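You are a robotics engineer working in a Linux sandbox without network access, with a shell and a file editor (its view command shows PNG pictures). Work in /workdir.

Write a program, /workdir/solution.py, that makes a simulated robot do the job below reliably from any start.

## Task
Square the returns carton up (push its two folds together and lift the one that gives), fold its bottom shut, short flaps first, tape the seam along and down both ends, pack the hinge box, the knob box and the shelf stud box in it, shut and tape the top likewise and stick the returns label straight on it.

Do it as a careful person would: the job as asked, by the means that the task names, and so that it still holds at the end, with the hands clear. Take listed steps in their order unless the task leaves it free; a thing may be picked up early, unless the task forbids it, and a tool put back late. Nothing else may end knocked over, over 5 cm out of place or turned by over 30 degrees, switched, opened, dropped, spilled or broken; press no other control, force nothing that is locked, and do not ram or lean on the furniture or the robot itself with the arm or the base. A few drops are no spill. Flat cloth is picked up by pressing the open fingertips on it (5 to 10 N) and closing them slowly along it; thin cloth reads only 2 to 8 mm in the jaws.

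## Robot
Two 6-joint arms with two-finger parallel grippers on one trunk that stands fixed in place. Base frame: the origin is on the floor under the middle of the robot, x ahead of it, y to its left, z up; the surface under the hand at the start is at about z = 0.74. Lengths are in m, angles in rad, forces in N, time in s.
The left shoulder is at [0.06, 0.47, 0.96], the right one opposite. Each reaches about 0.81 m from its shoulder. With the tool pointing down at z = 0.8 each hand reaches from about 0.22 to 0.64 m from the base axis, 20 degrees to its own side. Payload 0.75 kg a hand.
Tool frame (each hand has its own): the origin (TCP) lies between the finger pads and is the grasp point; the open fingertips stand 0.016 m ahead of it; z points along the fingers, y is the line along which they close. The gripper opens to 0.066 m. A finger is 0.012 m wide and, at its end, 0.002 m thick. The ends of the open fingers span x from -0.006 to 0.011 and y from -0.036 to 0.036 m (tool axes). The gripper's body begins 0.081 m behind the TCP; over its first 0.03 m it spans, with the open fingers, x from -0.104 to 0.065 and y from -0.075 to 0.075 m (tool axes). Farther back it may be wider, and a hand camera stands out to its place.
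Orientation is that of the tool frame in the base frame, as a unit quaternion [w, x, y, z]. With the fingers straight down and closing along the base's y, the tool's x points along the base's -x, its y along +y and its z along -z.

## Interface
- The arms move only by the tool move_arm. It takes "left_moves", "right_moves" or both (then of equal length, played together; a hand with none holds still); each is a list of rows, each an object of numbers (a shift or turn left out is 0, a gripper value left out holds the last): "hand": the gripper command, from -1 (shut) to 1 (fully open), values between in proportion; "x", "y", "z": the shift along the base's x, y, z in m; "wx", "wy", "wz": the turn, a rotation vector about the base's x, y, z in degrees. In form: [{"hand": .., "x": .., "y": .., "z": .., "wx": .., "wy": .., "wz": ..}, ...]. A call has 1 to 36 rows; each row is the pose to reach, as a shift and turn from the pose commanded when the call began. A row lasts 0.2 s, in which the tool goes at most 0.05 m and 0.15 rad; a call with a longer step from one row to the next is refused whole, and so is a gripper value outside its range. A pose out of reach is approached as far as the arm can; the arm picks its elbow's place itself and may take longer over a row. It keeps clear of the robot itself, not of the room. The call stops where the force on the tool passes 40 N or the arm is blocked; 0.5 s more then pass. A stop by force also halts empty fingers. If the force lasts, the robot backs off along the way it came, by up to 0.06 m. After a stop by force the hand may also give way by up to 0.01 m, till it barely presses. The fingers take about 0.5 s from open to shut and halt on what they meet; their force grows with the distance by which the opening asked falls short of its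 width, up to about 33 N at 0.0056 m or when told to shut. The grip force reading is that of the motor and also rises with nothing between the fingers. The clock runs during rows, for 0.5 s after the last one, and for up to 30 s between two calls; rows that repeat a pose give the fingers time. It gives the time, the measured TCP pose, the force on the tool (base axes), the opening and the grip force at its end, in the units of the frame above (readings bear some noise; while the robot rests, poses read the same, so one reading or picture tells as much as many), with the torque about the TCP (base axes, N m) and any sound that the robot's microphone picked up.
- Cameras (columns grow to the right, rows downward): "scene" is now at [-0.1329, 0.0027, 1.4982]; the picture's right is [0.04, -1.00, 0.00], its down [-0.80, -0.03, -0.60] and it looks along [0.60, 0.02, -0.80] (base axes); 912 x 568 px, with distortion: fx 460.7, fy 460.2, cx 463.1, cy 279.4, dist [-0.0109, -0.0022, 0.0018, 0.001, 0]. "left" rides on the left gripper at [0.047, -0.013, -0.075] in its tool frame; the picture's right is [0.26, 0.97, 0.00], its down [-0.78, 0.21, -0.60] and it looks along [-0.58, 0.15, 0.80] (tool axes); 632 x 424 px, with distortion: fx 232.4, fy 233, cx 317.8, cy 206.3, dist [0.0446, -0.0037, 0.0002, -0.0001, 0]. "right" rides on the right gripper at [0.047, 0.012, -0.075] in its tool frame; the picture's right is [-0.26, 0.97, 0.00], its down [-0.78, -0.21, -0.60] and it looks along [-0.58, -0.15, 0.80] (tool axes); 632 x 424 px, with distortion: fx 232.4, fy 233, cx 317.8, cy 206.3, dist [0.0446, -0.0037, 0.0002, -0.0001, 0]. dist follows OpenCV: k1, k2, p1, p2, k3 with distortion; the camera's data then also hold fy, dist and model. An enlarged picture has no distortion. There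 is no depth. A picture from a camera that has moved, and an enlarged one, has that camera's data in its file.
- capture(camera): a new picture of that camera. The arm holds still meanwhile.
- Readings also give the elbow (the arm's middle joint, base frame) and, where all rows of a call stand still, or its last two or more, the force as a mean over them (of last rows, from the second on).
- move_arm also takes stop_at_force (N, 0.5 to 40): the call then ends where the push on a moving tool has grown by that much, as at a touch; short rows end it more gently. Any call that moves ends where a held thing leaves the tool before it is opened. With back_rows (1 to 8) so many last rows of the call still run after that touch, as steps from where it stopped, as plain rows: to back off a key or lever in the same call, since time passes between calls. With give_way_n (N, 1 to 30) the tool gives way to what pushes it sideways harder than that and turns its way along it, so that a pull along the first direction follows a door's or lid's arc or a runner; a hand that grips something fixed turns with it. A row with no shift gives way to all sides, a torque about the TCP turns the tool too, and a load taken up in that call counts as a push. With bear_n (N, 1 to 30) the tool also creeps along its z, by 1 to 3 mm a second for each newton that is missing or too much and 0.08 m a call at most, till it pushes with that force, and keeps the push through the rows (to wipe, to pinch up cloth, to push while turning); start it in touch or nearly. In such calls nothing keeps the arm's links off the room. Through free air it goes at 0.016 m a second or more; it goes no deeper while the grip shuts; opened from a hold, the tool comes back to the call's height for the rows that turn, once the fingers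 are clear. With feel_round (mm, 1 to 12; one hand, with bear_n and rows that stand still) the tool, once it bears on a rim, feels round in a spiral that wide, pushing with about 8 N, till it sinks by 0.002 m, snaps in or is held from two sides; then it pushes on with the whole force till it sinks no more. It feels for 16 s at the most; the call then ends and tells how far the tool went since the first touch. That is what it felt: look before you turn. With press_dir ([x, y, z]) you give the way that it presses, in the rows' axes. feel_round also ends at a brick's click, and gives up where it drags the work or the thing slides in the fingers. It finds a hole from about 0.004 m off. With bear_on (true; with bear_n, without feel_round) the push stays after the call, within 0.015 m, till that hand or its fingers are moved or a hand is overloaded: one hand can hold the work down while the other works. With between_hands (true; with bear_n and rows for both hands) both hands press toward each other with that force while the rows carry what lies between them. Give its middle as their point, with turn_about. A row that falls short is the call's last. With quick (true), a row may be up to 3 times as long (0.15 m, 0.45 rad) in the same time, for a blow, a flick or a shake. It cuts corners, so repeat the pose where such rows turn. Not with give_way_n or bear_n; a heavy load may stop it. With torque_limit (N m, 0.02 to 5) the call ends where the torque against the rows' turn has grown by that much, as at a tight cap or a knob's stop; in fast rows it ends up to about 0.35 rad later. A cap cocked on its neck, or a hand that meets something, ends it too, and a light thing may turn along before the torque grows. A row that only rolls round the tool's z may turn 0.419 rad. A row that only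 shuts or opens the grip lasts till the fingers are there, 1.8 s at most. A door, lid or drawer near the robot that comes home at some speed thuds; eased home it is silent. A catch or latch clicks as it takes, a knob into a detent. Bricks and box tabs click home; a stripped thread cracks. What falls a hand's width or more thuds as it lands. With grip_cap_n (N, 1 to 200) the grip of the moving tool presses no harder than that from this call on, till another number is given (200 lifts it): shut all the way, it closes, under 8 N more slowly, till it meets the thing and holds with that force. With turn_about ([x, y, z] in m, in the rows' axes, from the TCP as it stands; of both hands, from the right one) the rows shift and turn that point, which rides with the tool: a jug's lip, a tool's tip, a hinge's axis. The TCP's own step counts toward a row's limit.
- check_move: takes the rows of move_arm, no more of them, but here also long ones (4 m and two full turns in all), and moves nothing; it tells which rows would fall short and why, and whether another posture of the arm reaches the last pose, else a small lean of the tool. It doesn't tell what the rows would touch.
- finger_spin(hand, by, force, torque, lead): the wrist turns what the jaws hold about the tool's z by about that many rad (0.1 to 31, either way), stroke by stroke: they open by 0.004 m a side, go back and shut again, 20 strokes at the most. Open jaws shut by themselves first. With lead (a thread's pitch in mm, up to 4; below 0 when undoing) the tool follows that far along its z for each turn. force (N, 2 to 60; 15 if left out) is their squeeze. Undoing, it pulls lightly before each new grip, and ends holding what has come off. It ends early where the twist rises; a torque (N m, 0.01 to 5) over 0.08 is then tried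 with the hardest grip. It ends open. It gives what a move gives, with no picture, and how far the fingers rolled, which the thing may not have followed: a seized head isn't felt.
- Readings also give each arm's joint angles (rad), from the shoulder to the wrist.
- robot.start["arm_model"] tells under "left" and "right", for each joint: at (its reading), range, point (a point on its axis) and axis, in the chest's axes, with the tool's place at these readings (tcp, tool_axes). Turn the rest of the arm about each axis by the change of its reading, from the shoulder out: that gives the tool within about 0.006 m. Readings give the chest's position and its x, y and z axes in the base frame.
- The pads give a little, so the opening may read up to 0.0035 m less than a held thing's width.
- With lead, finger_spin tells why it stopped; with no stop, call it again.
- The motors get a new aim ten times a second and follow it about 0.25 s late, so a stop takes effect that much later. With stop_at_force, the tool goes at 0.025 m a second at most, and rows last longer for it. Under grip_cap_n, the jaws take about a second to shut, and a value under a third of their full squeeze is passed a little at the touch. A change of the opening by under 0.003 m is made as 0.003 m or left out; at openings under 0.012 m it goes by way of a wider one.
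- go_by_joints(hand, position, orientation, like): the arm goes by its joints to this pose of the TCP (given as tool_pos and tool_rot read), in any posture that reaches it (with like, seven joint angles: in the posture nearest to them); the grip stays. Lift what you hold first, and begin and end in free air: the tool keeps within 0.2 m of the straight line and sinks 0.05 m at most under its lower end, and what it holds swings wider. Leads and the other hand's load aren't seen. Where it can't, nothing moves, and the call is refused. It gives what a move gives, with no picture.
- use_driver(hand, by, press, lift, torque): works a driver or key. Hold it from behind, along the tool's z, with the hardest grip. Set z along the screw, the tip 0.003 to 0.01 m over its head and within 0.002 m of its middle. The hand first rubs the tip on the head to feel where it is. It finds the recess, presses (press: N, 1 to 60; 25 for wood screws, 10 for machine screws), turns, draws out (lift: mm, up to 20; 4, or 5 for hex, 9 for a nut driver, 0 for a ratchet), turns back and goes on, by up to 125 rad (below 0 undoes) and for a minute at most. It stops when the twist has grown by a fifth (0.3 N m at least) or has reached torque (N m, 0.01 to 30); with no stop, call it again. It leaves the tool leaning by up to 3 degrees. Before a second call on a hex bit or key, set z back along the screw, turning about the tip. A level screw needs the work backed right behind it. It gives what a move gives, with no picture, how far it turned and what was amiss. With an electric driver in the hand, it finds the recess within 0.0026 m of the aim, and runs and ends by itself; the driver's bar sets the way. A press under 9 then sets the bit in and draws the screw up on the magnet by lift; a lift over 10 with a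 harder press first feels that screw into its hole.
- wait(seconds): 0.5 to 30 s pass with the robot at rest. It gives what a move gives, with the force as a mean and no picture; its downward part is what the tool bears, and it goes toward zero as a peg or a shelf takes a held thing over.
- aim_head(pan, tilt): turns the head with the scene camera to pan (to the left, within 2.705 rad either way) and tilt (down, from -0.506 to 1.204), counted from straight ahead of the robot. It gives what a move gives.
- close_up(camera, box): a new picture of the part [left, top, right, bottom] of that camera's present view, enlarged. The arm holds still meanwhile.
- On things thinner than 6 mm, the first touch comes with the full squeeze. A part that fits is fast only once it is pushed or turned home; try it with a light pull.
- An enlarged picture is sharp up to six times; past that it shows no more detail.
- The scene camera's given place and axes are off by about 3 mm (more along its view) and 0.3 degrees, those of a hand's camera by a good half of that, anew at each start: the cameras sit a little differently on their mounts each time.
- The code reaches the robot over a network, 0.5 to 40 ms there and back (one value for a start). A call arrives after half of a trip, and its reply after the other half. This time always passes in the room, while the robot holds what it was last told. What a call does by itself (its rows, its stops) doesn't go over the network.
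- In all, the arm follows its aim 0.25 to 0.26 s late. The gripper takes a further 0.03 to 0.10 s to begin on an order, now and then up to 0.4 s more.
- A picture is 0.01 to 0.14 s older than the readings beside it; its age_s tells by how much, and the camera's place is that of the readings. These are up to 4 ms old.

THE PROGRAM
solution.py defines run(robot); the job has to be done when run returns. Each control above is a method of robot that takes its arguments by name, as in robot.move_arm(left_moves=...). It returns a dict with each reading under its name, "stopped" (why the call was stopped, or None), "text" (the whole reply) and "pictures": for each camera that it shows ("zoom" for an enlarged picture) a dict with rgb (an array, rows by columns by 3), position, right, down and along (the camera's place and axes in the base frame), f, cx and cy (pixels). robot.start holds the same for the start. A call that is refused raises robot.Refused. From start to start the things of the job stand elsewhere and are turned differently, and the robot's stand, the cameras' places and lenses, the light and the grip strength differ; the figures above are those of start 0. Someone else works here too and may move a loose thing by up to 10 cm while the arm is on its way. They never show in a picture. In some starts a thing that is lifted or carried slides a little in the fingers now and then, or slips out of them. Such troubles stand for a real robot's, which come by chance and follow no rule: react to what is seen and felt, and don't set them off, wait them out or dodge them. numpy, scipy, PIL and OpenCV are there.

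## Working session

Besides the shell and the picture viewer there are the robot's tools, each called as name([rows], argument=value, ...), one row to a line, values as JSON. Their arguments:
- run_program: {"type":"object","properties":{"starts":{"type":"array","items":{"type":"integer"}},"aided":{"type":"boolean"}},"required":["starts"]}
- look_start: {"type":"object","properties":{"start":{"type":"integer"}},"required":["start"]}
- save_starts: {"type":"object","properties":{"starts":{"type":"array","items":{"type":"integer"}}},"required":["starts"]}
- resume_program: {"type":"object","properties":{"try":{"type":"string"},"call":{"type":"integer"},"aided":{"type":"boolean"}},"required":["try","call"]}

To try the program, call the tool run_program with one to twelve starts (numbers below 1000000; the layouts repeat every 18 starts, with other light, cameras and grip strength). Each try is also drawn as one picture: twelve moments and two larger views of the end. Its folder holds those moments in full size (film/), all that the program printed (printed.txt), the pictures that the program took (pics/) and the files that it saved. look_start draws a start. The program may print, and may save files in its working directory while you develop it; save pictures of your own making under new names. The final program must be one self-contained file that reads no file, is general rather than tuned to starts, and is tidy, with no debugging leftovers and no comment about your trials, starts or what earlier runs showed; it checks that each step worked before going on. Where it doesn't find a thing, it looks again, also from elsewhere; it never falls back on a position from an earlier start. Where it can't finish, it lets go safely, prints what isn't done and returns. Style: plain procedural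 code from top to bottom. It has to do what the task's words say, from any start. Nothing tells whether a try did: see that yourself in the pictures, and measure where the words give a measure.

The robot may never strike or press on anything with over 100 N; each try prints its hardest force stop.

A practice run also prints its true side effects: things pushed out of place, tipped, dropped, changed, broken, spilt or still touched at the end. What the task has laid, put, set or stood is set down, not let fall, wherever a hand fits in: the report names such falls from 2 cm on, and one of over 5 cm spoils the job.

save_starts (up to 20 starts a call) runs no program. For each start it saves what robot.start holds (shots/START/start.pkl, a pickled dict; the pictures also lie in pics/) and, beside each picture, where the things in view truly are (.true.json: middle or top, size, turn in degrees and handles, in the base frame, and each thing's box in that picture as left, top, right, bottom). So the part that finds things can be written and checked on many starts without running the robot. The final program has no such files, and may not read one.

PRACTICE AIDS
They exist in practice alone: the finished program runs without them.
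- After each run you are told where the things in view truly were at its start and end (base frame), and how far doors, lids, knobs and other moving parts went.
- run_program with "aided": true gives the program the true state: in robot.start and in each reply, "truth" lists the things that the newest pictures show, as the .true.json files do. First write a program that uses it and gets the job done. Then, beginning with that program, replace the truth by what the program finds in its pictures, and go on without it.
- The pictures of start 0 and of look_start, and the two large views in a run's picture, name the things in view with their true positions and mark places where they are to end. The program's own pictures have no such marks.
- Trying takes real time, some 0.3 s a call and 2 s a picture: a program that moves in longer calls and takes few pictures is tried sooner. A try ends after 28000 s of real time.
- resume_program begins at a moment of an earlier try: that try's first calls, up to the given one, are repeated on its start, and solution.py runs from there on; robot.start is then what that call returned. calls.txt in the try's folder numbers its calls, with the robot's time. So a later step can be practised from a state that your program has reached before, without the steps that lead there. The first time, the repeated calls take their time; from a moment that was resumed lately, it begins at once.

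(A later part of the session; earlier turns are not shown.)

```bash
cd /workdir && cat src/a_base.py
```

```text
"""Squares up, packs, tapes and labels a returns carton with two arms.

Lengths are in metres and angles in degrees, joint angles in radians. A pose is
(TCP position, tool axes as columns, gripper command or None). For the carton,
u runs along its seam and n points to the left of u. A step that cannot go on
raises RuntimeError; run() then lets go and prints what is left undone.
"""
import cv2
import numpy as np
from scipy.optimize import least_squares, minimize
from scipy.spatial.transform import Rotation

X, Y, Z = np.eye(3)
FLAT = np.array([1.0, 1.0, 0.0])
HANDS = ('left', 'right')
SIDE = {'left': 1, 'right': -1}
TABLE = 0.74

# The arm: upper arm, forearm, wrist to TCP, and the bend in the upper arm.
UPPER, FORE, TOOL, BEND = 0.3059, 0.3, 0.2, 0.1974
REACH = 0.601
TIP = np.array([0.0, 0.0, 0.016])
TIP_EDGE = np.array([0.011, 0.0, 0.016])
FINGERTIP = np.array([0.001, 0.0338, 0.015])
FINGER_END = np.array([(s * x, y, z) for s in (1, -1) for x, y, z in (
    (0.003, 0.033, 0.016), (0.003, 0.0348, 0.016), (0.0145, 0.033, -0.02), (0.0145, 0.0465, -0.02))])
GRIPPER = np.array(
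    [(x, s * y, z) for s in (1, -1) for x, y, z in (
        (0.03, 0.075, -0.081), (-0.03, 0.075, -0.081), (0.03, 0.075, -0.105), (-0.03, 0.075, -0.105),
        (0.065, 0.025, -0.075), (-0.104, 0.022, -0.081), (-0.12, 0.022, -0.14), (-0.065, 0.022, -0.1),
        (0.04, 0.04, -0.16), (0.04, 0.04, -0.23), (-0.04, 0.04, -0.23))])
FINGERS = np.array(
    [(x, s * y, z) for s in (1, -1) for x, y, z in (
        (0.002, 0.003, 0.016), (0.002, 0.01, -0.02), (0.025, 0.018, -0.055), (-0.025, 0.018, -0.055))])

# The robot, its last readings, the commanded poses and all that has been seen.
S = {}


# ---------------------------------------------------------------- geometry

def vec(*values):
    return np.array(values, float)


def unit(v):
    return np.asarray(v, float) / np.linalg.norm(v)


def sin(degrees):
    return np.sin(np.radians(degrees))


def cos(degrees):
    return np.cos(np.radians(degrees))


def heading(degrees):
    return vec(cos(degrees), sin(degrees), 0)


def bearing(v):
    return np.degrees(np.arctan2(v[1], v[0]))


def wrap(degrees, period=360):
    return (degrees + period / 2) % period - period / 2


def turn(axis, degrees):
    return Rotation.from_rotvec(unit(axis) * np.radians(degrees)).as_matrix()


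def turn_between(a, b):
    """Rotation vector (radians) that takes axes a to axes b."""
    return Rotation.from_matrix(b @ a.T).as_rotvec()


def part_turn(a, b, share):
    return Rotation.from_rotvec(turn_between(a, b) * share).as_matrix() @ a


def at_height(p, z):
    return vec(p[0], p[1], z)


def axes(z, x):
    """Tool axes with the fingers along z and the tool's x as near to x as can be."""
    z = unit(z)
    x = unit(x - z * (x @ z))
    return np.column_stack([x, np.cross(z, x), z])


def leaning(way, lean):
    """Fingers down, tipped by lean toward the level direction way, closing across it."""
    return axes(way * sin(lean) - Z * cos(lean), -way * cos(lean) - Z * sin(lean))


def tip_at(point, R, grip=None, spot=TIP):
    """The pose that puts a spot of the tool on a point."""
    return point - R @ spot, R, grip


def shifted(pose, by):
    return pose[0] + by, pose[1], pose[2]


def gripping(pose, grip):
    return pose[0], pose[1], grip


def jaws(width):
    """Gripper command for an opening."""
    return float(np.clip(width / 0.033 - 1, -1, 1))


# ------------------------------------------------- kinematics and clearance

def shoulder(hand):
    return vec(0.06, 0.47 * SIDE[hand], 0.96)


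def joints(hand, P, R):
    """Azimuth, the slopes of upper arm and forearm and the three wrist angles; and the wrist's distance."""
    wrist = P - TOOL * R[..., 2] - shoulder(hand)
    reach = np.linalg.norm(wrist, axis=-1)
    d = np.clip(reach, 0.05, UPPER + FORE - 1e-4)
    azimuth = np.arctan2(wrist[..., 1], wrist[..., 0])
    slope = np.arctan2(np.hypot(wrist[..., 0], wrist[..., 1]), wrist[..., 2])
    upper = slope - np.arccos((UPPER ** 2 + d * d - FORE ** 2) / (2 * UPPER * d))
    fore = slope + np.arccos((FORE ** 2 + d * d - UPPER ** 2) / (2 * FORE * d))
    base = Rotation.from_euler('ZY', np.stack([azimuth, fore], -1).reshape(-1, 2)).as_matrix()
    M = np.swapaxes(base.reshape(azimuth.shape + (3, 3)), -1, -2) @ R
    return np.stack([azimuth, upper, fore, np.arctan2(M[..., 1, 2], M[..., 0, 2]),
                     np.arccos(np.clip(M[..., 2, 2], -1, 1)), np.arctan2(M[..., 2, 1], -M[..., 2, 0])], -1), reach


def tool_poses(hand, q):
    R = (Rotation.from_euler('ZY', q[:, [0, 2]]) * Rotation.from_euler('ZYZ', q[:, 3:])).as_matrix()
    out = UPPER * np.sin(q[:, 1]) + FORE * np.sin(q[:, 2])
    up = UPPER * np.cos(q[:, 1]) + FORE * np.cos(q[:, 2])
    return shoulder(hand) + np.stack([out * np.cos(q[:, 0]), out * np.sin(q[:, 0]), up], -1) + TOOL * R[..., 2], R


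def block(centre, yaw, length, width, top):
    """An obstacle that stands on the table."""
    return vec(centre[0], centre[1], yaw, length / 2, width / 2, top)


def distance(points, blocks):
    """Distance of each point from the nearest block, below zero inside."""
    nearest = np.full(points.shape[:-1], 1.0)
    for x, y, yaw, a, b, top in blocks:
        dx, dy = points[..., 0] - x, points[..., 1] - y
        gaps = np.stack([np.abs(dx * cos(yaw) + dy * sin(yaw)) - a,
                         np.abs(dy * cos(yaw) - dx * sin(yaw)) - b, points[..., 2] - top])
        nearest = np.minimum(nearest, np.sqrt((np.maximum(gaps, 0) ** 2).sum(0)) + np.minimum(gaps.max(0), 0))
    return nearest


def clearance(points, blocks, shifts):
    """Least distance of the points from the blocks, up to 0.04, for each level shift of them all."""
    least = np.full(len(shifts), 0.04)
    for one in blocks:
        low = points[points[:, 2] < one[5] + 0.04]
        if len(low) and len(shifts):
            least = np.minimum(least, distance(low + shifts[:, None], [one]).min(1))
    return least


def obstacles(*but):
    return [b for name, blocks in S['blocks'].items() if name not in but for b in blocks]


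def hand_points(poses, load=()):
    """Points on the gripper, and on what it holds, for each pose."""
    clouds = []
    for p, R, grip in poses:
        fingers = FINGERS + np.sign(FINGERS) * Y * 0.0165 * (1 + (1 if grip is None else grip))
        clouds.append(p + np.vstack([GRIPPER, fingers, np.reshape(load, (-1, 3))]) @ R.T)
    return np.array(clouds)


def ease(hand, poses, blocks=(), shifts=np.zeros((1, 3)), load=()):
    """Least margin of the poses to the arm's limits and to the blocks, for each shift of them all."""
    P = np.array([pose[0] for pose in poses]) + shifts[:, None]
    q, reach = joints(hand, P, np.array([pose[1] for pose in poses]))
    margin = np.min([REACH - reach, reach - 0.2, 0.15 * (3.0 - np.abs(q[..., 3])),
                     0.15 * (3.0 - np.abs(q[..., 5])), 0.15 * (2.17 - q[..., 4]), 0.15 * (q[..., 4] - 0.15),
                     0.15 * (1.21 + BEND - q[..., 1])], axis=(0, 2))
    hopeful = margin > -0.02
    points = hand_points(poses, load).reshape(-1, 3)
    margin[hopeful] = np.minimum(margin[hopeful], clearance(points, blocks, shifts[hopeful]))
    return margin


def easiest(hand, ways, blocks):
    """The margin of the way, a list of poses, that suits the arm best, and its number; earlier ones go first."""
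    margins = [min(ease(hand, way, blocks)[0], 0.02) for way in ways]
    return max(margins), int(np.argmax(margins))


# ------------------------------------------------------------------ motion

def require(condition, trouble):
    if not condition:
        raise RuntimeError(trouble)


def call(control, **arguments):
    robot = S['robot']
    try:
        reply = getattr(robot, control)(**arguments)
    except robot.Refused as refusal:
        raise RuntimeError('the robot refused %s: %s' % (control, refusal))
    if 'left_tool_pos' in reply:
        S['reading'] = reply
    return reply


def as_read(hand):
    w, x, y, z = S['reading'][hand + '_tool_rot']
    return vec(*S['reading'][hand + '_tool_pos']), Rotation.from_quat([x, y, z, w]).as_matrix(), None


def offset(hand, pose, sign=1):
    """Where the hand truly is when its motors read this pose; with sign -1, what they read when it is there."""
    q = joints(hand, *pose[:2])[0]
    P, R = tool_poses(hand, np.array([q, q + sign * S['joint offsets'][hand]]))
    return pose[0] + P[1] - P[0], R[1], pose[2]


def measured(hand):
    return offset(hand, as_read(hand))


def opening(hand):
    return S['reading'][hand + '_opening']


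def force(hand):
    return vec(*S['reading'][hand + '_contact_force'])


def untrimmed(hand):
    (p, R), (dp, dR) = S['command'][hand], S['trim'][hand]
    return p - dp, dR.T @ R, None


def aim(hand, by=(0, 0, 0), grip=None):
    """The pose that the hand was last sent to, shifted by some."""
    p, R, _ = offset(hand, untrimmed(hand))
    return p + by, R, grip


def lag(hand):
    """How far the working point, the TCP or the tape gun's roller, is held back from its command."""
    spot = roller_in_hand() if S['busy'][hand] == 'tape gun' else np.zeros(3)
    (p, R), (at, has, _) = S['command'][hand], as_read(hand)
    return p - at + (R - has) @ spot


def within_reach(hand, p, R):
    wrist = p - TOOL * R[:, 2] - shoulder(hand)
    return p - wrist * max(1 - (REACH - 0.004) / np.linalg.norm(wrist), 0)


def take_stock(hands, fell_short):
    """After a stop the command is the measured pose; after a row that fell short it has to be set so."""
    for hand in hands:
        S['command'][hand], S['trim'][hand] = as_read(hand)[:2], (np.zeros(3), np.eye(3))
        if fell_short:
            try:
                call('go_by_joints', hand=hand, position=list(S['reading'][hand + '_tool_pos']),
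                     orientation=list(S['reading'][hand + '_tool_rot']), like=list(S['reading'][hand + '_joint angles']))
            except RuntimeError as refusal:
                print(refusal)


def drive(ways, speed=0.2, spin=40, **options):
    """Takes the hands through poses, as their motors read them, straight and in step. False if they stopped short."""
    rows = {hand: [] for hand in ways}
    last = {hand: S['command'][hand] for hand in ways}
    for i in range(max(map(len, ways.values()))):
        goals = {}
        for hand, way in ways.items():
            p, R, grip = way[min(i, len(way) - 1)]
            R = S['trim'][hand][1] @ R
            goals[hand] = within_reach(hand, p + S['trim'][hand][0], R), R, grip
        steps = max(1, int(np.ceil(5 * max(
            max(np.linalg.norm(p - last[hand][0]) / speed,
                np.degrees(np.linalg.norm(turn_between(last[hand][1], R))) / spin)
            for hand, (p, R, _) in goals.items()) - 1e-6)))
        for hand, (p, R, grip) in goals.items():
            p0, R0 = last[hand]
            rows[hand] += [(p0 + (p - p0) * k / steps, part_turn(R0, R, k / steps), grip) for k in range(1, steps + 1)]
            last[hand] = p, R
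    for first in range(0, max(map(len, rows.values())), 36):
        arguments = {}
        for hand in ways:
            p0, R0 = S['command'][hand]
            arguments[hand + '_moves'] = [
                dict(zip(('x', 'y', 'z', 'wx', 'wy', 'wz'), np.r_[p - p0, np.degrees(turn_between(R0, R))].tolist()),
                     **({} if grip is None else {'hand': float(grip)}))
                for p, R, grip in rows[hand][first:first + 36]]
        reply = call('move_arm', **arguments, **options)
        S['stopped'] = reply['stopped']
        if reply['stopped'] or 'short by' in reply['text']:
            take_stock(HANDS if reply['stopped'] else ways, not reply['stopped'])
            return False
        for hand in ways:
            S['command'][hand] = rows[hand][first:first + 36][-1][:2]
    return True


def move(left=None, right=None, **options):
    """Takes each hand to a pose or through a list of them."""
    return drive({hand: [offset(hand, pose, -1) for pose in (way if isinstance(way, list) else [way])]
                  for hand, way in zip(HANDS, (left, right)) if way}, **options)


def move_both(pairs, **options):
    return move([pair[0] for pair in pairs], [pair[1] for pair in pairs], **options)


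def nudge(hands, by, **options):
    return move(**{hand: aim(hand, by) for hand in hands}, **options)


def grip(hands, command, squeeze=200):
    return move(**{hand: [aim(hand, grip=command)] * 5 for hand in hands}, grip_cap_n=squeeze)


def retrim(hand, dp, dR=np.eye(3)):
    """Adds to the offset that the hand's later poses get, and gives the pose to send it to anew."""
    goal = aim(hand)
    S['trim'][hand] = S['trim'][hand][0] + dp, dR @ S['trim'][hand][1]
    return goal


def settle(hands):
    """Trims the command until the soft arm reads where it was sent."""
    for _ in range(2):
        goals = {}
        for hand in hands:
            (p, R, _), (at, has, _) = aim(hand), measured(hand)
            if np.linalg.norm(p - at) > 0.003 or np.linalg.norm(turn_between(has, R)) > 0.03:
                goals[hand] = retrim(hand, np.clip(p - at, -0.035, 0.035), R @ has.T)
        if not goals:
            return
        move(**goals)


def bear_through(pairs, most):
    """Takes both hands through their poses under a load, making up for their give. False if that passes most."""
    for pair in pairs:
        if not move_both([pair], speed=0.06) or max(np.linalg.norm(lag(hand)) for hand in HANDS) > most:
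            return False
        for hand in HANDS:
            retrim(hand, 0.7 * (aim(hand)[0] - measured(hand)[0]))
    return True


def posture(hand, pose, bent_back=False):
    """Joint angles for a pose, with the wrist bent the usual way or back."""
    q = joints(hand, *pose[:2])[0]
    return np.r_[q[:3], q[3] - np.pi * np.sign(q[3]), -q[4], q[5] - np.pi * np.sign(q[5])] if bent_back else q


def swing(hand, a, b):
    """Poses, a row apart, from one posture to another with all joints turning evenly."""
    P, R = tool_poses(hand, np.linspace(a, b, 101))
    turns = Rotation.from_matrix(R[1:] @ np.swapaxes(R[:-1], 1, 2)).magnitude()
    rows = np.cumsum(np.r_[0, np.maximum(np.linalg.norm(np.diff(P, axis=0), axis=1) / 0.045, turns / 0.14)])
    shares = np.interp(np.linspace(0, rows[-1], int(rows[-1]) + 2)[1:], rows, np.linspace(0, 1, 101))
    return [(p, R, None) for p, R in zip(*tool_poses(hand, a + np.outer(shares, b - a)))]


def raised(hand, pose, by):
    """The pose lifted, and drawn in toward the shoulder as far as the reach demands."""
    wrist = pose[0] + Z * by - TOOL * pose[1][:, 2] - shoulder(hand)
    excess = np.hypot(*wrist[:2]) - np.sqrt(max((REACH - 0.005) ** 2 - wrist[2] ** 2, 0.04))
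    return shifted(pose, Z * by - unit(wrist * FLAT) * max(excess, 0)) if by else pose


def route(hand, goal):
    """A way to the goal over all obstacles: back and up as far as needed, across and down."""
    start, load, bent_back = untrimmed(hand), S['load'][hand], S['reading'][hand + '_joint angles'][5] < 0
    blocks = obstacles() + [block(X, 0, 4, 4, TABLE)]
    room = lambda clouds: distance(clouds, blocks).min(1)
    thirds = lambda rows: np.concatenate([rows[:-1] + np.diff(rows, axis=0) * k / 3 for k in (1, 2, 3)])
    lifts = ((0, 0), (0.05, 0), (0.04, 0.04), (0.1, 0), (0.1, 0.04), (0.17, 0), (0.16, 0.04), (0.25, 0))
    best = None
    for ends in sorted(((a, b) for a in lifts for b in lifts), key=np.sum):
        over = [raised(hand, shifted(pose, -back * pose[1][:, 2]), up) for pose, (up, back) in zip((start, goal), ends)]
        stations = [posture(hand, start, bent_back), posture(hand, over[0], bent_back),
                    posture(hand, over[1]), posture(hand, goal)]
        way = [start] + [pose for a, b in zip(stations, stations[1:]) if (a != b).any() for pose in swing(hand, a, b)] + [goal]
        places = thirds(np.array([pose[0] for pose in way]))
        wanted = [room(hand_points([pose], load)) - 0.004 + 0.25 * np.linalg.norm((places - pose[0]) * FLAT, axis=1)
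                  for pose in (start, goal)]
        lack = np.maximum(np.minimum(np.minimum(*wanted), 0.035) - room(thirds(hand_points(way, load))), 0)
        fault = np.linalg.norm(lack) - 3 * min(ease(hand, over)[0] + 0.02, 0)
        if best is None or fault < best[0] - 0.002:
            best = fault, way
        if fault < 0.002:
            break
    return [gripping(pose, goal[2]) for pose in best[1][1:]]


def travel(left=None, right=None, exact=True):
    """Brings the hands to poses in free air; where an arm falls short of a row, it goes on from there."""
    goals = {hand: goal for hand, goal in zip(HANDS, (left, right)) if goal}
    for _ in range(3):
        for hand in goals:
            S['trim'][hand] = Z * (GUN_SAG if S['busy'][hand] == 'tape gun' else 0), np.eye(3)
        if drive({hand: route(hand, offset(hand, goal, -1)) for hand, goal in goals.items()}, 0.24, 42):
            return settle(goals if exact else [])
        require(not S['stopped'], 'an arm was stopped on its way')
    require(all(np.linalg.norm(measured(hand)[0] - goal[0]) < 0.025 for hand, goal in goals.items()), 'an arm falls short')


def rest_pose(hand):
    out = heading(35 * SIDE[hand])
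    return at_height(shoulder(hand) + out * 0.27, 1.03), leaning(out, 0), 1


def stand_clear(hands=HANDS):
    if hands:
        travel(**{hand: rest_pose(hand) for hand in hands}, exact=False)


def press(hands, depth, most=0.08):
    """Lowers the hands from free air until each has stalled and is held back by depth. False if one meets nothing.

    An arm at rest may stick for the first 0.02 of its command, so that much is not taken for a touch.
    """
    held, step = {hand: -0.02 for hand in hands}, max(depth / 2, 0.004)
    for _ in range(int(most / step) + 1):
        steps = {hand: np.clip(depth - held[hand], 0.003, step) for hand in hands
                 if held[hand] < depth - 0.001 and force(hand)[2] < 22}
        if not steps:
            return True
        before = {hand: lag(hand)[2] for hand in steps}
        if not move(**{hand: aim(hand, -Z * steps[hand]) for hand in steps}, speed=0.05):
            break
        for hand in steps:
            grown = before[hand] - lag(hand)[2]
            held[hand] = held[hand] + grown if grown > steps[hand] * 0.45 or held[hand] > 0.006 else 0
    return False


def pinch_between(way, depth):
    """Brings the hands together, the right one along way, until what is between them holds them back by depth."""
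    held = 0
    for _ in range(8):
        before = (lag('right') - lag('left')) @ way
        move(aim('left', -way * 0.003), aim('right', way * 0.003), speed=0.05)
        grown = (lag('right') - lag('left')) @ way - before
        held = held + grown if grown > 0.0036 or held > 0.005 else 0
        if held > depth:
            return


def start_up(robot):
    S.update(robot=robot, reading=robot.start, load={hand: () for hand in HANDS},
             busy={hand: None for hand in HANDS})
    S['gun in hand'], S['gun astray'], S['flaps'] = GUN_AS_TAKEN, False, (0, 0)
    S['eye offsets'], S['joint offsets'] = np.zeros(6), {hand: np.zeros(6) for hand in HANDS}
    S['command'] = {hand: as_read(hand)[:2] for hand in HANDS}
    S['trim'] = {hand: (np.zeros(3), np.eye(3)) for hand in HANDS}
    S['blocks'] = {'robot': [block((-0.1, 0), 0, 0.57, 1.4, 0.83)]
                   + [block(shoulder(hand), 0, 0.14, 0.14, 1.0) for hand in HANDS]}
```

```bash
cd /workdir && cat src/c_poses.py src/d_places.py
```

```text
# ------------------------------------------------------ poses for the steps
# Each function gives poses, or (left, right) pairs of them, for a carton whose middle is at O and whose seam
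# has the heading yaw. The same poses serve to choose the places to work at and to do the work.

def dragging(hand, point, lean):
    """Shut fingertips on a point, leaning out from the shoulder."""
    return tip_at(point, leaning(unit((point - shoulder(hand)) * FLAT), lean), -1, TIP_EDGE)


def showing(hand, x, y, way, lean, roll):
    """Open fingers over the table, side on to the head."""
    side = SIDE[hand]
    return tip_at(vec(x, y * side - 0.05, 0.875), leaning(heading(way * side), lean) @ turn(Z, roll * side), 1)


def on_box(centre, way, lean, above, grip):
    """Fingers astride a box whose length lies along way."""
    return tip_at(at_height(centre, TABLE + 0.015 + above) + way * 0.014, leaning(way, lean), grip)


def at_folds(F, yaw, gap, skew=0):
    """Open fingertips against the two folds of the lying carton, whose walls stand at skew."""
    u, share = heading(yaw), max(skew - 25, 0) / 65
    return (tip_at(F - u * (0.185 + gap), leaning(u, 45 + 5 * share), 1),
            tip_at(F + u * (0.035 + gap + 0.15 * cos(skew)) + Z * 0.15 * sin(skew), leaning(-u, 30 + 25 * share), 1))


def on_flap(hinge, yaw, rise, grip):
    """Pinches a flap that points from its hinge toward the robot, risen by some degrees."""
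    along = Z * sin(rise) - heading(yaw + 90) * cos(rise)
    return hinge + along * 0.055, axes(-along, heading(yaw)), grip


def upper_hinge(F, yaw, skew):
    """Where the upper bottom flap of the lying tube is hinged."""
    return F + heading(yaw) * (0.15 * cos(skew) - 0.075) - heading(yaw + 90) * 0.05 + Z * (0.004 + 0.15 * sin(skew))


def standing_up(O, skew):
    """Carries the upper bottom flap of the lying tube up and over, so that it comes to stand around O."""
    height = 0.15 * sin(skew)
    feet = at_height(O, TABLE) - X * height / 2 - Y * 0.04 * cos(skew)
    radius, last = np.hypot(0.175, height), np.degrees(np.arctan2(0.175, -height))
    return [on_flap(feet + (Z * sin(a) - X * cos(a)) * radius, -90, rise, -1)
            for a, rise in zip(np.linspace(75, last, 5), np.linspace(75, 88, 5))]


def short_flap_pinch(O, yaw, skew, lean, grip, bends=(0, 0)):
    """Fingers astride both short flaps of the standing tube, which are bent inward by some degrees."""
    u, e = heading(yaw), heading(yaw + skew)
    pair = []
    for s, bend in zip((-1, 1), bends):
        out = np.cross(e, Z) * s
        along = Z * cos(lean) + out * sin(lean)
        pair.append((O + u * s * 0.1115 - e * 0.015 + Z * 0.048 + (Z * cos(bend) - out * sin(bend)) * 0.055,
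                     turn(np.cross(e, along), 22) @ axes(-along, -e), grip))
    return pair


def folding(O, way, half, angle, radius, lean):
    """Open fingers on the backs of two facing flaps that stand at an angle; way runs from the left to the right one."""
    spot = vec(-0.006 + 0.017 * np.clip((angle - 30) / 50, 0, 1), 0, 0.016)
    return [tip_at(O + Z * 0.05 - inward * half + (inward * sin(angle) + Z * cos(angle)) * radius
                   + (Z * sin(angle) - inward * cos(angle)) * 0.0035, leaning(inward, lean), 1, spot)
            for inward in (way, -way)]


def first_folds(O, yaw):
    return [folding(O - Z * 0.002, heading(yaw), 0.11, *stage) for stage in (
        (-25, 0.062, 38), (15, 0.062, 38), (35, 0.06, 38), (55, 0.055, 38), (75, 0.05, 38), (110, 0.042, 38),
        (138, 0.04, 32))]


def deep_folds(O, yaw):
    """Shut fingertips push the short flaps on, down between the standing long ones and out toward their walls."""
    u, n = heading(yaw), heading(yaw + 90)
    return [[tip_at(O + Z * 0.0475 + n * 0.03 - inward * 0.11 + (inward * sin(angle) + Z * cos(angle)) * radius
                    + (Z * sin(angle) - inward * cos(angle)) * 0.005, axes(n * 0.32 + inward * slant - Z, -n), -1)
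             for inward in (u, -u)] for angle, radius, slant in (
        (40, 0.055, 0.35), (70, 0.05, 0.35), (95, 0.047, 0.32), (120, 0.043, 0.24), (145, 0.04, 0.12), (170, 0.04, 0.03))]


def closing(O, yaw, angle):
    """Open fingers on the backs of both long flaps."""
    return folding(O + Z * 0.001 - heading(yaw) * 0.025, heading(yaw - 90), 0.075, angle, 0.064 - angle * 1e-4, 55)


def turning(O, yaw, corner, gap, shut=True):
    """Open fingers astride two opposite corners; corner is the heading in which the left one of these points.

    The hands lie flatter and lower on a carton that is not shut, to keep off its standing flaps.
    """
    u, n, out = heading(yaw), heading(yaw + 90), heading(corner)
    lean, height = (38, 0.025) if shut else (58, -0.005)
    swerve = np.clip(90 - corner, -28, 28)
    spot = u * HALF_LONG * np.sign(out @ u) + n * HALF_WIDE * np.sign(out @ n) + out * gap - heading(corner - swerve) * 0.033
    way, middle = heading(corner + swerve), O + Z * height
    return tip_at(middle + spot, leaning(-way, lean), 1), tip_at(middle - spot, leaning(way, lean), 1)


def turning_round(O, shut=True):
    """The ends of the strokes that turn the carton all the way round."""
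    return [turning(O, corner - side, corner, 0.025, shut) for corner in (44, 136) for side in (45, 135)]


def lid(O):
    """The middle of the carton's shut upper face."""
    return O + Z * 0.055


def on_lid(O, yaw, along, across, above, hand, grip):
    """Fingertips on the shut long flaps, reaching in from the hand's side."""
    n = heading(yaw + 90)
    return tip_at(lid(O) + heading(yaw) * along + n * across + Z * above, leaning(-n * SIDE[hand], 58), grip, TIP_EDGE)


def holding_seam(O, yaw, above):
    """The left fingers lie across the near half of the seam and keep both long flaps down."""
    return on_lid(O, yaw, -0.071, -0.021, above, 'left', 0)


def gun_axes(yaw, tilt):
    nose = heading(yaw) * cos(tilt) - Z * sin(tilt)
    top = heading(yaw) * sin(tilt) + Z * cos(tilt)
    return np.column_stack([nose, top, np.cross(nose, top)])


def gun_in_hand():
    """The gun's middle and axes in the right tool's frame."""
    return S['gun in hand']


def roller_in_hand():
    offset, in_hand = gun_in_hand()
    return offset + in_hand @ ROLLER


def gun_load():
    offset, in_hand = gun_in_hand()
    return offset + np.vstack([gun_parts()['roll'][::3], gun_parts()['roller'][::5]]) @ in_hand.T


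def holding_gun(point, R, spot=ROLLER):
    """The right hand's pose that gives the gun the axes R and puts a spot of it on a point."""
    offset, in_hand = gun_in_hand()
    return tip_at(point, R @ in_hand.T, -1, offset + in_hand @ spot)


def rolling_up(gun, swerve):
    """From the gun on its side, the right hand rolls it upright on its nose, and lifts it."""
    middle, R = lying_gun(*gun)
    nose, upright = middle + R @ NOSE, gun_axes(swerve, 40)
    return ([holding_gun(nose + Z * 0.005 * min(share * 10, 1), part_turn(R, upright, share), NOSE)
             for share in np.linspace(0, 0.7, 8)] + [holding_gun(nose + vec(-0.05, 0, 0.08), upright, NOSE)])


def hanging(gun, goal, side, lean):
    """The right hand lifts the gun by its handle's end, and lowers it at goal so that its nose trails and it lies down."""
    (middle, R), (there, Q) = lying_gun(*gun), lying_gun(*goal)
    down = leaning(Q[:, 0] * side * gun[3] * goal[3], 0)
    return ([(middle + R @ GUN_END + Z * up, leaning(R[:, 0] * side, lean), -1) for up in (-0.005, 0.15, 0.31)]
            + [(there + Q @ (GUN_END + X * on) + Z * up, turn(np.cross(Q[:, 0], Z), tilt) @ down, -1) for on, up, tilt in (
                (0.2, 0.3, 0), (0.2, 0.29, 40), (0.13, 0.262, 40), (0.06, 0.24, 40), (-0.02, 0.19, 35), (-0.02, 0.12, 20), (0, 0, 0))])


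def taping(O, yaw, along, above, tilt=100):
    """The gun, nose down, with its roller's axle this far along the seam and over the lid.

    At the usual tilt the push on the lid and the drag of the tape together point at the grip and do not pry it open.
    """
    return holding_gun(lid(O) + heading(yaw) * along + Z * above, gun_axes(yaw, tilt))


def rolling_over(O, yaw, roll, gap, pitch):
    """The left fingertips are the pivot; the open right hand rolls the carton by the other long wall."""
    n, up = heading(yaw + 90), Z * cos(roll) + heading(yaw) * sin(roll)
    R = axes(n * cos(pitch) - up * sin(pitch), -up * cos(pitch) - n * sin(pitch))
    return (tip_at(O + n * (HALF_WIDE + gap), leaning(heading(yaw * 0.5 - 80), 62), -1),
            tip_at(O - n * (HALF_WIDE + gap), R, 1, vec(0.002, 0, 0.016)))


def flipping(start, end, yaw, gap=0):
    high = at_height(start, 0.937), at_height(end, 0.937)
    stages = ([(start, 180, -15)] + [(high[0] + (high[1] - high[0]) * k, 180 - 180 * k, 0) for k in np.linspace(0, 1, 13)]
              + [(end + Z * 0.02, 0, 25), (end, 0, 27)])
    return [rolling_over(O, yaw, roll, gap, pitch) for O, roll, pitch in stages]


def beside(O, yaw, across, above, lean):
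    """Open fingertips at both sides of the seam."""
    n = heading(yaw + 90)
    return [tip_at(O + Z * above + n * s * across, leaning(-n * s, lean), 1) for s in (1, -1)]


def spreading(O, yaw):
    return [beside(O, yaw, *stage) for stage in (
        (0.04, 0.15, 45), (0.04, 0.103, 42), (0.09, 0.098, 40), (0.115, 0.078, 35), (0.12, 0.053, 32), (0.117, 0.03, 30))]


def in_carton(O, yaw, along, above):
    """The left hand with a box across the open carton, this far above its floor."""
    n = heading(yaw + 90)
    return on_box(O + heading(yaw) * along - n * 0.01, -n, 16, 0.007 + above, None)


def short_folds(O, yaw):
    """Shut fingertips reach in from the sides: the left behind the near flap, the right behind the far one."""
    u = heading(yaw)
    return [[tip_at(O + Z * 0.0475 - inward * 0.11 + (inward * sin(angle) + Z * cos(angle)) * radius
                    + (Z * sin(angle) - inward * cos(angle)) * 0.006, leaning(heading(yaw + way), lean), -1)
             for inward, way in ((u, -65), (-u, 82))] for angle, radius, lean in (
        (-30, 0.06, 45), (0, 0.06, 45), (20, 0.06, 42), (40, 0.06, 38), (60, 0.06, 35), (80, 0.055, 32),
        (100, 0.05, 28), (120, 0.047, 24), (140, 0.045, 20), (160, 0.045, 20))]


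def long_folds(O, yaw):
    """The long flaps are taken from outside, those of the top from below, as they have been spread."""
    start = ([closing(O, yaw, -45)] if O[2] == BOTTOM_UP else
             [beside(O, yaw, *stage) for stage in ((0.175, 0.06, 55), (0.135, 0.068, 55), (0.11, 0.098, 55))])
    return start + [closing(O, yaw, angle) for angle in (*range(0, 65, 4), 70, 78, 90, 96)]


def holding_label(point, yaw, pitch, grip):
    """The left hand, closing up and down, with its fingers pitched down along the heading yaw."""
    z = heading(yaw) * cos(pitch) - Z * sin(pitch)
    return point, axes(z, heading(yaw + 90)), grip


def at_feeder(label, along, above, pitch, swerve):
    """Half open fingertips, one over the other, this far in from the label's free end."""
    centre, yaw = label
    R = holding_label(centre, yaw + swerve, pitch, None)[1]
    return tip_at(centre + heading(yaw) * (along - LABEL_LONG / 2) + Z * above, R, 0.4)


def label_spot(O, yaw):
    return lid(O) + heading(yaw + 90) * 0.03


def dabbing(point, yaw):
    return tip_at(point, leaning(heading(yaw + 90), 30), -1, TIP_EDGE)


# ---------------------------------------------------------- places to work
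# For a carton over the origin with its seam at some heading, each to_... function gives what a step needs:
# the poses of the left hand, those of the right hand, points that the carton and the tape gun take up,
# and how far behind the table's near edge the carton's middle has to lie.

PLACES = np.array([(x, y, 0) for x in np.arange(0.31, 0.52, 0.01) for y in np.arange(-0.3, 0.1, 0.01)])
SEAM_YAWS = (-20, -30, -10, 0, 10)
SETBACK = {BOTTOM_UP: 0.115, UPRIGHT: 0.085}
LYING, BOTTOM, TOP = Z * TABLE, Z * BOTTOM_UP, Z * UPRIGHT


def footprint(yaw, half_long=HALF_LONG, half_wide=HALF_WIDE):
    return [heading(yaw) * a * half_long + heading(yaw + 90) * b * half_wide + Z * 0.75
            for a in np.linspace(-1, 1, 7) for b in np.linspace(-1, 1, 5)]


def to_drag(yaw):
    return [dragging('left', vec(0.4, -0.2, TABLE) - heading(yaw) * 0.13, 45)], [], footprint(yaw, 0.185, 0.125), 0.06


def to_square(yaw):
    left, right = zip(at_folds(LYING, yaw, 0.022), at_folds(LYING, yaw, 0, 40), at_folds(LYING, yaw, 0, 88))
    pinch = on_flap(upper_hinge(LYING, yaw, 48), yaw, 45, 0.6)
    return left, right + (pinch, shifted(pinch, -0.03 * pinch[1][:, 2])), footprint(yaw, 0.185, 0.125), 0.06


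def to_stand(yaw):
    left, right = short_flap_pinch(BOTTOM, yaw, 48, 15, 0.6)
    return [left], [right] + standing_up(BOTTOM, 48), footprint(yaw, 0.165, 0.07), 0.09


def to_fold_short(yaw):
    pairs = [short_flap_pinch(BOTTOM, yaw, skew, 10, -1) for skew in (90, 143)]
    return (*zip(*pairs, *first_folds(BOTTOM, yaw), *deep_folds(BOTTOM, yaw)), footprint(yaw), 0.1)


def to_turn(z, shut):
    disc = [point for yaw in range(0, 180, 30) for point in footprint(yaw)]
    return lambda yaw: (*zip(*turning_round(Z * z, shut)), disc, SETBACK[z])


def to_tape(z):
    def needs(yaw):
        poses = [taping(Z * z, yaw, *spot) for spot in ((-0.015, 0.012), (0.155, 0.05, 105), (0.155, -0.045, 105))]
        gun = hand_points(poses, gun_load())[:, len(GRIPPER) + len(FINGERS):].reshape(-1, 3)
        return [holding_seam(Z * z, yaw, 0)], poses, footprint(yaw) + list(gun), SETBACK[z]
    return needs


def to_shut(z):
    def needs(yaw):
        left, right = zip(*long_folds(Z * z, yaw)[::2])
        hold, tape, solid, setback = to_tape(z)(yaw)
        return list(left) + hold, list(right) + tape, solid, setback
    return needs


def to_lift(yaw):
    return (*zip(*flipping(BOTTOM, TOP, yaw)[:2]), footprint(yaw), 0.11)


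def to_pack(yaw):
    left, right = zip(*flipping(BOTTOM, TOP, yaw)[1:], *spreading(TOP, yaw), *short_folds(TOP, yaw))
    boxes = [in_carton(TOP, yaw, along, above) for _, along, above in PACKING] + [in_carton(TOP, yaw, 0, 0.125)]
    legs = [heading(yaw) * 0.17 * cos(a) + heading(yaw + 90) * side * HALF_WIDE + Z * (0.937 + 0.17 * sin(a))
            for a in (-40, -20, 0, 20) for side in (-1, 1)]
    shut_left, shut_right, solid, setback = to_shut(UPRIGHT)(yaw)
    return list(left) + boxes + shut_left, list(right) + shut_right, solid + legs, setback


def to_label(yaw):
    spot, u = label_spot(TOP, yaw), heading(yaw)
    return ([holding_label(spot - u * back + Z * above, yaw, 20, -1) for back, above in ((0.055, 0.08), (0.085, 0.01))],
            [dabbing(spot + u * along, yaw) for along in (-0.043, 0.04)], footprint(yaw), 0.085)


def margin(needs, yaw, blocks, places):
    left, right, solid, setback = needs(yaw)
    return np.min([clearance(np.array(solid), blocks, places), places[:, 0] - S['near edge'] - setback]
                  + [ease(hand, poses, blocks, places) for hand, poses in zip(HANDS, (left, right)) if poses], axis=0)


def choose(needs, yaws, here, blocks):
    """The place near here and the heading that suit a step best, and the margin that they leave."""
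    best = None
    for rank, yaw in enumerate(yaws):
        margins = margin(needs, yaw, blocks, PLACES)
        scores = np.minimum(margins, 0.025) - 0.05 * np.linalg.norm(PLACES - here * FLAT, axis=1) - 0.001 * rank
        if best is None or scores.max() > best[0]:
            best = scores.max(), PLACES[scores.argmax()], yaw, margins[scores.argmax()]
    return best[1:]


def suits(needs, O, yaw, best):
    """Whether the step can as well be done where the carton is."""
    return margin(needs, yaw, obstacles('carton'), (O * FLAT)[None])[0] > min(0.012, best - 0.006)


def plan_work():
    """Notes the room that the work on the carton will take, so that the boxes can be kept out of it."""
    blocks = obstacles('carton', *BOXES)
    here, yaw = S['carton']
    cloud = []
    for needs, yaws in ((to_square, (-90, -80, -100)), (to_stand, [-90]), (to_fold_short, [-90]),
                        (to_turn(BOTTOM_UP, False), [0]), (to_shut(BOTTOM_UP), SEAM_YAWS),
                        (to_turn(BOTTOM_UP, True), [0]), (to_pack, SEAM_YAWS)):
        here, yaw, _ = choose(needs, yaws, here, blocks)
        left, right, solid, _ = needs(yaw)
        cloud += [here + solid, here + hand_points(list(left) + list(right)).reshape(-1, 3)]
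    S['work room'] = np.vstack(cloud)
    S['packing place'] = here, yaw
```

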